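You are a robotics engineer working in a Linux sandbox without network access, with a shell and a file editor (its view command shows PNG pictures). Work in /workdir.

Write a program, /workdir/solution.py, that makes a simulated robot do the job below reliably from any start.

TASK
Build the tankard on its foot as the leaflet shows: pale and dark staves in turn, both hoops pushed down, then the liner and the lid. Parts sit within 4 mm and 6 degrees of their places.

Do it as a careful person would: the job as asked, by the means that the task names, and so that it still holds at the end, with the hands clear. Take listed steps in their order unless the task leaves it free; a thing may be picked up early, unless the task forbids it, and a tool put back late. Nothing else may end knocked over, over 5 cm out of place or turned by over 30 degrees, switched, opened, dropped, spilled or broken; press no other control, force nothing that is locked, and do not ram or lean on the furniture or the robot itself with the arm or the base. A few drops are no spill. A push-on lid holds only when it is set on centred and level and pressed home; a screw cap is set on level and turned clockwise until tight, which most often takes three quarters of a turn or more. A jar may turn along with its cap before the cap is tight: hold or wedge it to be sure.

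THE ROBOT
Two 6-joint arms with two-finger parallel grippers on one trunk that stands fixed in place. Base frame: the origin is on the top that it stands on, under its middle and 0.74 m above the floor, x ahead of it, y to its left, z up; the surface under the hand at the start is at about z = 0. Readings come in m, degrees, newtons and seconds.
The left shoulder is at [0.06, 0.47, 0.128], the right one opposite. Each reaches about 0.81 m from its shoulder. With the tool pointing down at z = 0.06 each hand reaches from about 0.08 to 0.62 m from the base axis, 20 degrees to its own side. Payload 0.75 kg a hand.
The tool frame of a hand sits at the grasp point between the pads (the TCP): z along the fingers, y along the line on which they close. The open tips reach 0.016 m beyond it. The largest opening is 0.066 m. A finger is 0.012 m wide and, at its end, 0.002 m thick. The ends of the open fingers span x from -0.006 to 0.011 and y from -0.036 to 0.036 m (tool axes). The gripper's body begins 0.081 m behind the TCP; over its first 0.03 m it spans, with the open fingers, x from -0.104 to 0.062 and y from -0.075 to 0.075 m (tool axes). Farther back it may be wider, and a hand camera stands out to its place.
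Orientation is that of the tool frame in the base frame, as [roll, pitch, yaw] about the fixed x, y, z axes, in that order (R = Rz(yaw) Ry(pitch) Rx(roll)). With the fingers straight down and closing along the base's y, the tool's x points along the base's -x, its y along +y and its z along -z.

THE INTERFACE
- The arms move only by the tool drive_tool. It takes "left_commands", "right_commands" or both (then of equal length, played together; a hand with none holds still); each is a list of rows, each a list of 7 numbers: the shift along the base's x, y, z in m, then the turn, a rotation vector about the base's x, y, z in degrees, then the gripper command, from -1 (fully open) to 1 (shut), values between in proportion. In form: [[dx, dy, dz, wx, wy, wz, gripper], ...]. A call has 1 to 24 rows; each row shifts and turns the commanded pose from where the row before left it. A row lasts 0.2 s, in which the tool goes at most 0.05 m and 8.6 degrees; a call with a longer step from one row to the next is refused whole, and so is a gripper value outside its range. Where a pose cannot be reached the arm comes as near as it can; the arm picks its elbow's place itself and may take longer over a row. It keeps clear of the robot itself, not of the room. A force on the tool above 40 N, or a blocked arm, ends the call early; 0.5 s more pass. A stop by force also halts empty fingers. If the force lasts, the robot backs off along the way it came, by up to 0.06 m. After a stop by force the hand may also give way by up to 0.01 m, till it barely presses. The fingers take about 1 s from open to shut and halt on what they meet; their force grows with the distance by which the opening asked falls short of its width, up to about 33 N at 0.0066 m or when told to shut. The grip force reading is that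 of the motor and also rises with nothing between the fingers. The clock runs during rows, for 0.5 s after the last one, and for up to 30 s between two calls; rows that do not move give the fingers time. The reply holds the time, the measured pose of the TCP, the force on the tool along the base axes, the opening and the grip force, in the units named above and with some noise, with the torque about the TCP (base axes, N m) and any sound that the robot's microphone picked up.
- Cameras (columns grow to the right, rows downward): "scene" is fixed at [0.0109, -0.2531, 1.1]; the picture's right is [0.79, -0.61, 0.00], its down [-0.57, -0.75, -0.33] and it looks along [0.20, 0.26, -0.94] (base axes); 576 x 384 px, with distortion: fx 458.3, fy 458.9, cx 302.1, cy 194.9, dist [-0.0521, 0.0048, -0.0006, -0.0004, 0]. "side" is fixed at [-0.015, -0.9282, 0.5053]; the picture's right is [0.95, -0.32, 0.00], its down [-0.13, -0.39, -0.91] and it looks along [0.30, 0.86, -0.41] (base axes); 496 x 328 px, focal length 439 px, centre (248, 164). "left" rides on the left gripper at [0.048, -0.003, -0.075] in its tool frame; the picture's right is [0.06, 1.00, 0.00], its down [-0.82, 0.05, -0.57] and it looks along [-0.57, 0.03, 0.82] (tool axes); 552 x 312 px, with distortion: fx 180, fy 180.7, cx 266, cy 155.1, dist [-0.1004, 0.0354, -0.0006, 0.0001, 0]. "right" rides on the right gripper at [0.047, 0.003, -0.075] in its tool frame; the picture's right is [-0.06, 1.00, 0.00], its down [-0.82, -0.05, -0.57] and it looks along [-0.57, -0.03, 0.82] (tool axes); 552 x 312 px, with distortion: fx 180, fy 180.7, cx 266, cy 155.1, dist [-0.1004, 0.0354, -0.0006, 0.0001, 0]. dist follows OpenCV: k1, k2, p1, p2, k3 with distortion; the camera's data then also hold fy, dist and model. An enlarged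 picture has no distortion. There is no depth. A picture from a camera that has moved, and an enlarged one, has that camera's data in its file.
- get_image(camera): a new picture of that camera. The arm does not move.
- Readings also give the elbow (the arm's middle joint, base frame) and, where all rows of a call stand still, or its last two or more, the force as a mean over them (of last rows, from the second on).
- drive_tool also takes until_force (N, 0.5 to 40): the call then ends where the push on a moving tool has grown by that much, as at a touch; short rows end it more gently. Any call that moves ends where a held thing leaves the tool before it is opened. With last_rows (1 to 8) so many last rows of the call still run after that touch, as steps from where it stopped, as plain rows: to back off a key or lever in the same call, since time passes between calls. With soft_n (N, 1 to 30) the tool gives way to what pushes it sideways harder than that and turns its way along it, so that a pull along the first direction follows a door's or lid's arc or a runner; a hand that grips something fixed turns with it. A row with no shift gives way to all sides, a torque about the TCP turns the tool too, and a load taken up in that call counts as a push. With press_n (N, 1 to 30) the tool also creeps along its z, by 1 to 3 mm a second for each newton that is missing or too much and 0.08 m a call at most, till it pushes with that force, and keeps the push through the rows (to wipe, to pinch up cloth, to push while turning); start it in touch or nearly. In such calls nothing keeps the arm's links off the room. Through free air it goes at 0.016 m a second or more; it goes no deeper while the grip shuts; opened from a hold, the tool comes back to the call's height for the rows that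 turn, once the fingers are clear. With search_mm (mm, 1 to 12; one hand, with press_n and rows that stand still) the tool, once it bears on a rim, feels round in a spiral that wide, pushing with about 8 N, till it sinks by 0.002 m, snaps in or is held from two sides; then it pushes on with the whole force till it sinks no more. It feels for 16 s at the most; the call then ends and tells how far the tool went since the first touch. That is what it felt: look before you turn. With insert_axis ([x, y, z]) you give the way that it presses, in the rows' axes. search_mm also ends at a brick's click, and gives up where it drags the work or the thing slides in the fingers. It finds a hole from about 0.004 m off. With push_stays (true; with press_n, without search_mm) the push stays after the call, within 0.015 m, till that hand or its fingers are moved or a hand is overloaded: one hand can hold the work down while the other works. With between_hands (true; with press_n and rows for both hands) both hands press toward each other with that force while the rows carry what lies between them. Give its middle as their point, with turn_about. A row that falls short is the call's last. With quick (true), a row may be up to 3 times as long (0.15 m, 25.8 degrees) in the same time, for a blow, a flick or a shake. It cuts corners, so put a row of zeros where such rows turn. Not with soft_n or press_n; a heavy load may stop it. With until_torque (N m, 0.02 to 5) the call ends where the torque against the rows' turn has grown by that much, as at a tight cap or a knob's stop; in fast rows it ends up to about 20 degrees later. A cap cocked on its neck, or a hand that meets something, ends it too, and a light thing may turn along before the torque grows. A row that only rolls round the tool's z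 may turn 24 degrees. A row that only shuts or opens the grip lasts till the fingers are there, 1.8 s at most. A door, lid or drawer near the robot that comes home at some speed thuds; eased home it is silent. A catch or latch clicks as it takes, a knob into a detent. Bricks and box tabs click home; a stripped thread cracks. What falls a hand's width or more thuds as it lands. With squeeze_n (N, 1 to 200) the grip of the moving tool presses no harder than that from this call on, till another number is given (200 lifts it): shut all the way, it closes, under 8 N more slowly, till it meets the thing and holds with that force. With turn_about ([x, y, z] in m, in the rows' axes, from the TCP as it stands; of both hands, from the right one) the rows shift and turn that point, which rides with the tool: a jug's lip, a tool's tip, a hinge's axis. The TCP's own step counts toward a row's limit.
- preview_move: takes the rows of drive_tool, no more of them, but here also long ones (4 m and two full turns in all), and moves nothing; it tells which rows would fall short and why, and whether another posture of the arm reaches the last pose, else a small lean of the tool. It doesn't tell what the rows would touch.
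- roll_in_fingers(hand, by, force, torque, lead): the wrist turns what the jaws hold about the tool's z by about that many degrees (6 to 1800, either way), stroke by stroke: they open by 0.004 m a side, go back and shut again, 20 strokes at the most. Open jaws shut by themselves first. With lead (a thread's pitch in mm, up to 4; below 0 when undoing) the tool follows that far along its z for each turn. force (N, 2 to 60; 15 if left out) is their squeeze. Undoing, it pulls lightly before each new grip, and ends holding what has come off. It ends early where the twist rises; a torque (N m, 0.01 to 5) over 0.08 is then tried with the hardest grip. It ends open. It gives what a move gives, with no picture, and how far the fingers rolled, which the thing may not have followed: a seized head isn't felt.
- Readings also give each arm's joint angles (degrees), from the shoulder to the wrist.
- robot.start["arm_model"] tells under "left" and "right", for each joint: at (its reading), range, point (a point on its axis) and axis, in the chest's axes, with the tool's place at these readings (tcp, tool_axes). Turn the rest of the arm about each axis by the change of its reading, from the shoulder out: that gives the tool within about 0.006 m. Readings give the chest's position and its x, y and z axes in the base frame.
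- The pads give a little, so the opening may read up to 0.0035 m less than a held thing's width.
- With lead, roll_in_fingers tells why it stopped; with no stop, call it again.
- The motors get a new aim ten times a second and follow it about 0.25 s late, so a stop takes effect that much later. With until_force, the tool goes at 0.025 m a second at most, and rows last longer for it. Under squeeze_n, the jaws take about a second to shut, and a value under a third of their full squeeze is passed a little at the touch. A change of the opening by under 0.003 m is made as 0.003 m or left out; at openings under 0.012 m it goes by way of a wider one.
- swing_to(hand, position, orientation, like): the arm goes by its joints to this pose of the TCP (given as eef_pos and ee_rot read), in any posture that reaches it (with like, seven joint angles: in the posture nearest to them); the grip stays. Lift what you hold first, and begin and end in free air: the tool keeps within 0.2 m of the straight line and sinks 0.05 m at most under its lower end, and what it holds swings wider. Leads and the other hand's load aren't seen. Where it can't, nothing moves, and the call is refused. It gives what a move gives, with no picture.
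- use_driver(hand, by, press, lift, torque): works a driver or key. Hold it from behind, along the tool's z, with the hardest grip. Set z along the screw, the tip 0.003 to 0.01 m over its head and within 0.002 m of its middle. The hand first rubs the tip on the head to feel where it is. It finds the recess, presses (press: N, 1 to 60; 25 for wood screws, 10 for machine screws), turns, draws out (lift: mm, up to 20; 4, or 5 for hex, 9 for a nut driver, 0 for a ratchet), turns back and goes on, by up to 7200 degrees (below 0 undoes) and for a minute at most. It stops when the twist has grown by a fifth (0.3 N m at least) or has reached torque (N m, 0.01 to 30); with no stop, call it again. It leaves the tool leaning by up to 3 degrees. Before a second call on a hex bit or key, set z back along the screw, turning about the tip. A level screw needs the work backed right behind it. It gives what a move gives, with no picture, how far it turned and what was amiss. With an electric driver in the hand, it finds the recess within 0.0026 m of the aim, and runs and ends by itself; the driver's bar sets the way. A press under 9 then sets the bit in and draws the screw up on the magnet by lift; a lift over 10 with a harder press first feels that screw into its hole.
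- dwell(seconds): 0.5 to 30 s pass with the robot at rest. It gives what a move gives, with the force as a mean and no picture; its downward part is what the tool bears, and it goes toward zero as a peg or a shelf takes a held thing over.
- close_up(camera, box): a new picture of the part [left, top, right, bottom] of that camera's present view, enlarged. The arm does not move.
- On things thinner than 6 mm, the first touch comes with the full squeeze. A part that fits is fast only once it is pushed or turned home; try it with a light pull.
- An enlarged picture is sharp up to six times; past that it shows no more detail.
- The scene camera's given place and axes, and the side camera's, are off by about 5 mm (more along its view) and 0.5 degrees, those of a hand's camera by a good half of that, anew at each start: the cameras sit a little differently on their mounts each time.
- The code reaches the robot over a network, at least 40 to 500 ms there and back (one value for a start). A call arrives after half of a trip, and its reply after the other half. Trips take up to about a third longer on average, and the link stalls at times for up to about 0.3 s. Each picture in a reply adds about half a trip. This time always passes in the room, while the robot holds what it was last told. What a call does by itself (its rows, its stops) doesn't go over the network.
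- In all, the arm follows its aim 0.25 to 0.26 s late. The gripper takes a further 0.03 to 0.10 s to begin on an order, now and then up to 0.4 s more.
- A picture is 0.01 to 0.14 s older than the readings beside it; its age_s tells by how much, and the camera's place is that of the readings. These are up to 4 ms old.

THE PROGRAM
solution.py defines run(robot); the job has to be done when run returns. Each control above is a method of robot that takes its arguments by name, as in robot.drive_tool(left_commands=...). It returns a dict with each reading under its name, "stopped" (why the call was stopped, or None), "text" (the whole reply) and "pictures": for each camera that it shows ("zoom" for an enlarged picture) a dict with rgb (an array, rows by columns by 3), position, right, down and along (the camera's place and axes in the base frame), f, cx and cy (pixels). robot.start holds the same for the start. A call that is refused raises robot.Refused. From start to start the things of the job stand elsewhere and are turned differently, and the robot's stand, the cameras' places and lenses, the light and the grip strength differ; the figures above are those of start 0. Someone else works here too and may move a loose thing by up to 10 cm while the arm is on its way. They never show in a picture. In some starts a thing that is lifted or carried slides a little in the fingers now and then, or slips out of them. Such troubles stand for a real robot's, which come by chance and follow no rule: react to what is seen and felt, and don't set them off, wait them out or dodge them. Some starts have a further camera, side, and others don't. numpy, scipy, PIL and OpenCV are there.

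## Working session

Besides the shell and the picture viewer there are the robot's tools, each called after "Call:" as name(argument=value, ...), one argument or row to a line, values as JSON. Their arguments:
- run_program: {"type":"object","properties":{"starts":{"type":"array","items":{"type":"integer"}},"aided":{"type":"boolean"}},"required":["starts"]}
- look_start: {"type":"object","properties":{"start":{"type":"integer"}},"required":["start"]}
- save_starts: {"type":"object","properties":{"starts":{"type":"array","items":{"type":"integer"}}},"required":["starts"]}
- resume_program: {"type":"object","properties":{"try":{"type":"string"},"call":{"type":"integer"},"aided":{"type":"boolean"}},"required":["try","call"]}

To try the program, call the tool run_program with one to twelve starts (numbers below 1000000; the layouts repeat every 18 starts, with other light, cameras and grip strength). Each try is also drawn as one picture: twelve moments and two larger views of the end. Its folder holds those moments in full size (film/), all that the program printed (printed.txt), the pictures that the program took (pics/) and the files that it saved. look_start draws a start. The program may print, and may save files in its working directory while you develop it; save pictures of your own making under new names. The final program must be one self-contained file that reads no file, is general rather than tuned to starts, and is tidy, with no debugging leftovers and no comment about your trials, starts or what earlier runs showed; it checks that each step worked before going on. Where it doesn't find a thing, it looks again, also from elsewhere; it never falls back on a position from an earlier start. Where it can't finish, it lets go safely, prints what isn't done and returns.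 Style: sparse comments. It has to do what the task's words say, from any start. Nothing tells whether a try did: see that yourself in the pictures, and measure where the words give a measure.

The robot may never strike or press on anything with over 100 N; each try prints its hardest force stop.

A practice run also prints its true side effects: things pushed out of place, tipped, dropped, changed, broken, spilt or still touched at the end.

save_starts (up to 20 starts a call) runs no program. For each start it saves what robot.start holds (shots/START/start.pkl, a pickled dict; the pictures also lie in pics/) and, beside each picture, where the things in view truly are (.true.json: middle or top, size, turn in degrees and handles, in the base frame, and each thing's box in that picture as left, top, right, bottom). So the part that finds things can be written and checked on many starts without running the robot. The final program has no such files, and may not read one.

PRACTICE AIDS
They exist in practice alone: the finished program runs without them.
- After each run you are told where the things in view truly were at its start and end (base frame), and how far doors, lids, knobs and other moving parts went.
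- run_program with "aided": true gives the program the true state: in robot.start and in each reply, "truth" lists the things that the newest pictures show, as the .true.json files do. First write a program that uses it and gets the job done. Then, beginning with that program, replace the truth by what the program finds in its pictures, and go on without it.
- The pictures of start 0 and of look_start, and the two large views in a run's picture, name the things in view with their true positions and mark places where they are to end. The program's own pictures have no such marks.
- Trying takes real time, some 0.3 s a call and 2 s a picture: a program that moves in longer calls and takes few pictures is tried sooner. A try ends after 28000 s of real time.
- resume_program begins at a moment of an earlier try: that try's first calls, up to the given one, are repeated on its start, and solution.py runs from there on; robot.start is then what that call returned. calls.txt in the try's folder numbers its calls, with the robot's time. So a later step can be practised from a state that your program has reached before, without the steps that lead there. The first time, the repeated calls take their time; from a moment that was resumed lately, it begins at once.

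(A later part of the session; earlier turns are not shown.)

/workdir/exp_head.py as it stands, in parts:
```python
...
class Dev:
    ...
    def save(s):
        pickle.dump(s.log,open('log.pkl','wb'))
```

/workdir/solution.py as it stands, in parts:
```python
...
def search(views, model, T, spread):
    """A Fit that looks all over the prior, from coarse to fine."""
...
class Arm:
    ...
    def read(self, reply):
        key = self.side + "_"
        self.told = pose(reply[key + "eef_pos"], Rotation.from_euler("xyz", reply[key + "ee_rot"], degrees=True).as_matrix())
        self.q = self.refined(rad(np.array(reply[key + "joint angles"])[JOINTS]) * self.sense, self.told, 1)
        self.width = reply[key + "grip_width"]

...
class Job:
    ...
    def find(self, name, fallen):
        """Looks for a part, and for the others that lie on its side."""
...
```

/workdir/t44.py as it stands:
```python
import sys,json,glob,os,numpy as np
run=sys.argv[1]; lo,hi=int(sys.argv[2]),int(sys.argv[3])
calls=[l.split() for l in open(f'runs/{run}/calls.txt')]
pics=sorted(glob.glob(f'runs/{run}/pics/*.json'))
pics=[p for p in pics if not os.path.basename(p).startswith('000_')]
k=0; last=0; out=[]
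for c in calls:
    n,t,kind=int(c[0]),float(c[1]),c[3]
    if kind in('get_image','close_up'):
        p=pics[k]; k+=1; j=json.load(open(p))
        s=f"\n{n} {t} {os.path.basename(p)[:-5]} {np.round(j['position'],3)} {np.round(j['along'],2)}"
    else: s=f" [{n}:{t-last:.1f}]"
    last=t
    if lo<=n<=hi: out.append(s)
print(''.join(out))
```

```bash
cd /workdir
python3 - <<'E'
import re,glob
for d in sorted(glob.glob('/workdir/runs/04[67]_start*')):
    k=''.join({'drive_tool':'d','get_image':'I','close_up':'Z'}.get(l.split()[3],'?') for l in open(d+'/calls.txt'))
    a=re.search('dId{3,}ZI',k).start(); b=k.find('IddIdIdIZZ')
    s=k[a:b]
    legs=re.findall(r'I(Zd+Z)?d+ZI(?:d+ZI)*d+Z',s)
    rest=re.sub(r'I(Zd+Z)?d+ZI(?:d+ZI)*d+Zd+','',s)
    print(d[-3:],int(d[-3:])%18,'legs',len(legs),'from foot',sum(bool(x) for x in legs),'rack',sum(not x for x in legs),'rest',rest)
E
cmp solution.py final_046.py && cmp solution.py runs/047_start323/solution.py && cmp solution.py runs/046_start300/solution.py && echo identical; python3 -c "import ast;ast.parse(open('solution.py').read())"; grep -n "open(\|pickle\|truth\|# dev\|note(\|keep(" solution.py; grep -n "^import\|^from" solution.py; wc -l solution.py
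```

```text
300 12 legs 15 from foot 3 rack 12 rest d
301 13 legs 12 from foot 0 rack 12 rest d
302 14 legs 14 from foot 2 rack 12 rest d
303 15 legs 14 from foot 1 rack 13 rest dIdddddZIdddddddddddZIddddddZIddddddddZIddddddZIddddddddddZIdddddddd
304 16 legs 13 from foot 1 rack 12 rest d
305 17 legs 14 from foot 1 rack 13 rest dIdddddddZIdddddddZIddddddZIdddddddddZIdddddddddZIddddddddddddZIddddddddd
306 0 legs 13 from foot 1 rack 12 rest d
307 1 legs 15 from foot 3 rack 12 rest d
308 2 legs 14 from foot 2 rack 12 rest d
309 3 legs 15 from foot 3 rack 12 rest d
310 4 legs 13 from foot 1 rack 12 rest d
311 5 legs 15 from foot 3 rack 12 rest d
312 6 legs 13 from foot 1 rack 12 rest d
313 7 legs 15 from foot 3 rack 12 rest d
314 8 legs 15 from foot 3 rack 12 rest d
315 9 legs 15 from foot 3 rack 12 rest d
316 10 legs 14 from foot 2 rack 12 rest d
317 11 legs 15 from foot 3 rack 12 rest d
318 12 legs 15 from foot 3 rack 12 rest d
319 13 legs 12 from foot 0 rack 12 rest d
320 14 legs 14 from foot 2 rack 12 rest d
321 15 legs 13 from foot 1 rack 12 rest d
322 16 legs 13 from foot 1 rack 12 rest d
323 17 legs 13 from foot 1 rack 12 rest d
identical
7:import contextlib
8:import itertools
9:from types import SimpleNamespace
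11:import cv2
12:import numpy as np
13:from scipy.ndimage import gaussian_filter1d
14:from scipy.spatial import ConvexHull
15:from scipy.spatial.transform import Rotation
1901 solution.py
```

```bash
cd /workdir; python3 - <<'E'
import re,glob
for d in ('runs/046_start303','runs/046_start305'):
    k=''.join({'drive_tool':'d','get_image':'I','close_up':'Z'}.get(l.split()[3],'?') for l in open(d+'/calls.txt'))
    a=re.search('dId{3,}ZI',k).start(); b=k.find('IddIdIdIZZ')
    print(d,[(m.start()+1,m.group()) for m in re.finditer(r'I(Zd+Z)?d+ZI(?:d+ZI)*d+Z?',k[:b]) if m.start()>=a])
E
sed -n 1448,1478p solution.py; grep -n "^ORDER" solution.py
```

```text
runs/046_start303 [(38, 'IddddddZIddddddddZIdddZ'), (64, 'IdddddZIdddZIdddZ'), (85, 'IdddddddZIddddddZIdddZ'), (110, 'IdddddZIdddddddddddZIddddddZIddddddddZIddddddZIddddddddddZIdddddddd'), (177, 'IddddddZIdddZIdddZ'), (197, 'IdddddZIddddddZ'), (215, 'IdddddZIdddZIdddZ'), (236, 'IddddddZIddddZIdddZ'), (258, 'IZddddZdZIdddddZIdddddddZIddddddZIddddddZ'), (302, 'IdddddZIddddddZIdddZ'), (326, 'IddddddZIdddddddddZIdddZ'), (353, 'IdddddZIdddZIddddZ'), (375, 'IdddddZIdddZIdddZ'), (396, 'IddddddZIddddddddddddZ')]
runs/046_start305 [(38, 'IddddddZIdddZIdddZ'), (59, 'IdddddddZIdddddZIdddZ'), (84, 'IddddddZIddddddZIdddZ'), (108, 'IdddddZIddddZIdddZ'), (128, 'IddddddZIddddddZ'), (147, 'IdddddZIdddZIdddZ'), (168, 'IddddddZIddddZIdddZ'), (190, 'IZddddZddZIddddZIdddZ'), (213, 'IdddddddZIdddddddZIddddddZIdddddddddZIdddddddddZIddddddddddddZIddddddddd'), (285, 'IdddddZIdddddddZIdddddddddZIdddZ'), (321, 'IddddddZIddddZIdddZ'), (343, 'IdddddZIdddZIdddZ'), (364, 'IdddddZIdddZIdddZ'), (385, 'IddddddZIddddddZ')]
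            return -miss[2] - (0.04 * lean(T) if watcher else 0) > depth and norm(miss[:2]) < 0.005

        for attempt in range(5):
            sway = measure() if attempt else np.zeros(3)
            lead, T = apply(arm.held, point), moved(mouth, sway) @ inv(arm.held)
            arm.go(moved(T, back + UP * (above + 0.002)), step=0.01, gently=True)
            if arm.settle(T, lead, above, back, tolerance) < 0.0025:
                for push in (0.004, 0.006):
                    arm.sink(apply(arm.held, point), level - depth - push)
                    if inside(sway) and (hidden or inside(measure())):
                        return
            lift = level + 0.014 - apply(arm.tool() @ arm.held, point)[2]
            arm.go(raised(arm.tool(), max(lift, 0.008)), wait @ inv(arm.held), step=0.01, gently=True)
        raise Trouble("it does not go in")

    def let_go(self, arm, opening):
        arm.load = None
        arm.set_grip(opening, wait=3)
        arm.go(clear_of(arm.tool()), step=0.012, gently=True)

    def put_back(self, arm):
        """Sets the load, if there is one, down where it was taken from."""
        if arm.load:
            if norm((arm.tool() @ arm.held - arm.source)[:2, 3]) > 0.01:
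                self.travel(arm, raised(arm.source, 0.034) @ inv(arm.held))
                with contextlib.suppress(Trouble):
                    self.measure(arm, None)
                arm.settle(raised(arm.source, 0.016) @ inv(arm.held), apply(arm.held, STAVE_FOOT), 0.008, UP * 0.004, 0.0007)
            arm.go(arm.source @ inv(arm.held), step=0.004, gently=True, rest=2)
            self.let_go(arm, arm.gripped + 0.016)

1215:ORDER = (30, 60, 90, 120, 0, 330, 300, 270, 240, 210, 180, 150)
```

```bash
cd /workdir; python3 t44.py 046_start303 110 196 | grep zoom | cut -c1-150; python3 t44.py 046_start305 213 320 | grep zoom | cut -c1-150; python3 - <<'E'
import subprocess,re
from PIL import Image, ImageDraw
rows=[]
for r,lo,hi in (('046_start303',110,196),('046_start305',213,320)):
    t=subprocess.run(['python3','t44.py',r,str(lo),str(hi)],capture_output=True,text=True).stdout
    z=re.findall(r'(\d+_zoom)',t)
    rows+=[(r,p) for p in [z[0],z[1],z[3],z[5],z[-3],z[-2],z[-1]]]+[None]
o=Image.new('RGB',(470*4,268*4))
for k,e in enumerate(rows):
    if e is None: continue
    r,p=e
    i=Image.open(f'runs/{r}/pics/{p}.png').convert('RGB').resize((470,268)); ImageDraw.Draw(i).text((5,5),r[-3:]+' '+p,fill=(0,255,255))
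    o.paste(i,(470*(k%4),268*(k//4)))
o.save('/tmp/re.png')
E
```

```text
116 240.6 146_zoom [0.251 0.026 0.25 ] [ 0.48  0.31 -0.82]
129 266.6 160_zoom [0.251 0.026 0.249] [ 0.47  0.31 -0.82]
137 281.5 169_zoom [0.25  0.026 0.25 ] [ 0.48  0.31 -0.82]
147 301.4 181_zoom [0.251 0.026 0.25 ] [ 0.48  0.31 -0.82]
155 316.6 189_zoom [0.251 0.026 0.25 ] [ 0.48  0.31 -0.82]
167 343.1 203_zoom [0.352 0.154 0.244] [ 0.56  0.01 -0.83]
184 376.5 222_zoom [0.251 0.026 0.247] [ 0.48  0.31 -0.82]
189 384.4 227_zoom [0.267 0.019 0.221] [ 0.47  0.32 -0.82]
194 391.6 232_zoom [0.266 0.022 0.248] [ 0.47  0.31 -0.82] [195:1.8] [196:2.7]
221 342.9 256_zoom [ 0.261 -0.083  0.245] [ 0.58 -0.05 -0.81]
230 356.5 266_zoom [ 0.263 -0.082  0.244] [ 0.58 -0.05 -0.81]
238 368.5 274_zoom [ 0.26  -0.082  0.243] [ 0.59 -0.05 -0.81]
249 385.9 286_zoom [ 0.26  -0.083  0.242] [ 0.59 -0.04 -0.81]
260 403.2 298_zoom [ 0.26  -0.083  0.242] [ 0.6  -0.04 -0.8 ]
274 426.8 313_zoom [ 0.253 -0.174  0.238] [ 0.61 -0.03 -0.79]
291 451.3 331_zoom [ 0.263 -0.083  0.244] [ 0.58 -0.05 -0.81]
300 464.2 341_zoom [ 0.261 -0.08   0.242] [ 0.58 -0.07 -0.81]
311 482.4 352_zoom [ 0.271 -0.07   0.215] [ 0.58 -0.05 -0.81]
316 487.3 358_zoom [ 0.27  -0.073  0.238] [ 0.58 -0.04 -0.81] [317:1.2] [318:3.1] [319:5.4] [320:1.6]
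```

View /tmp/re.png

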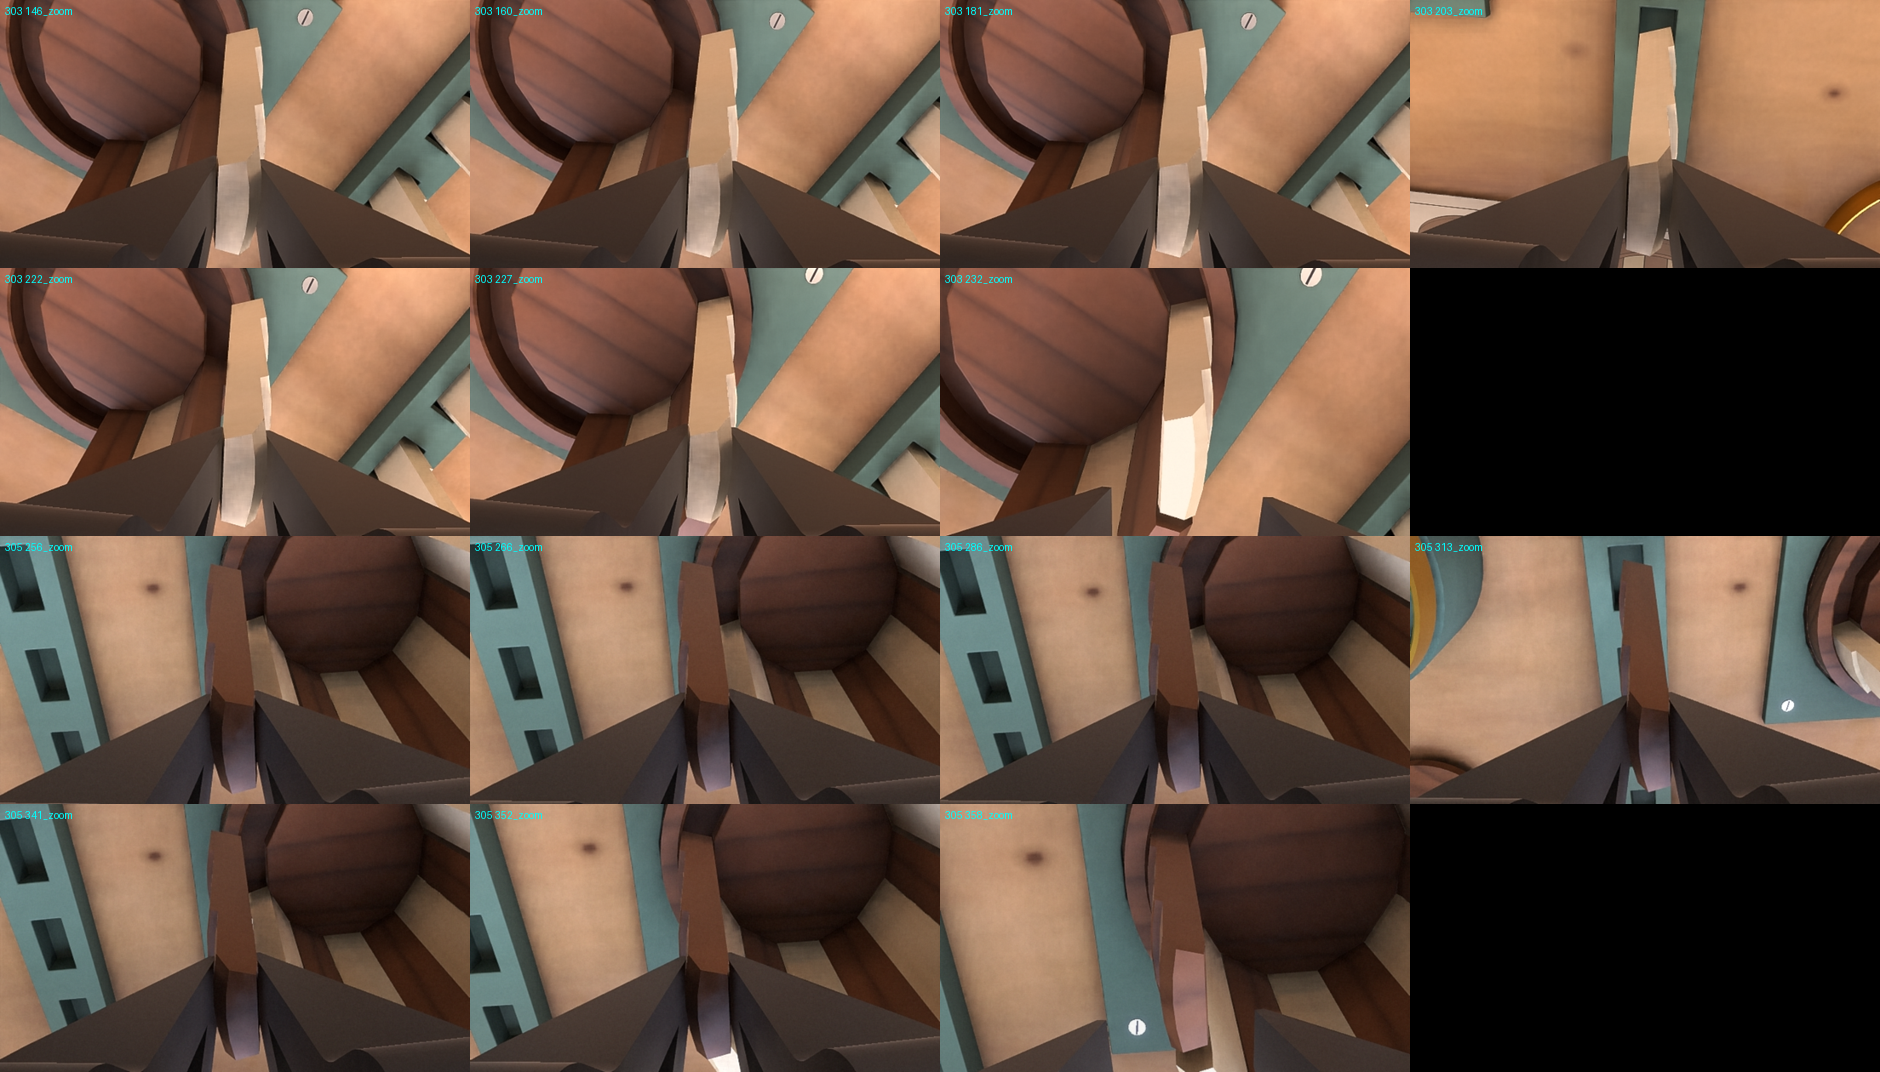

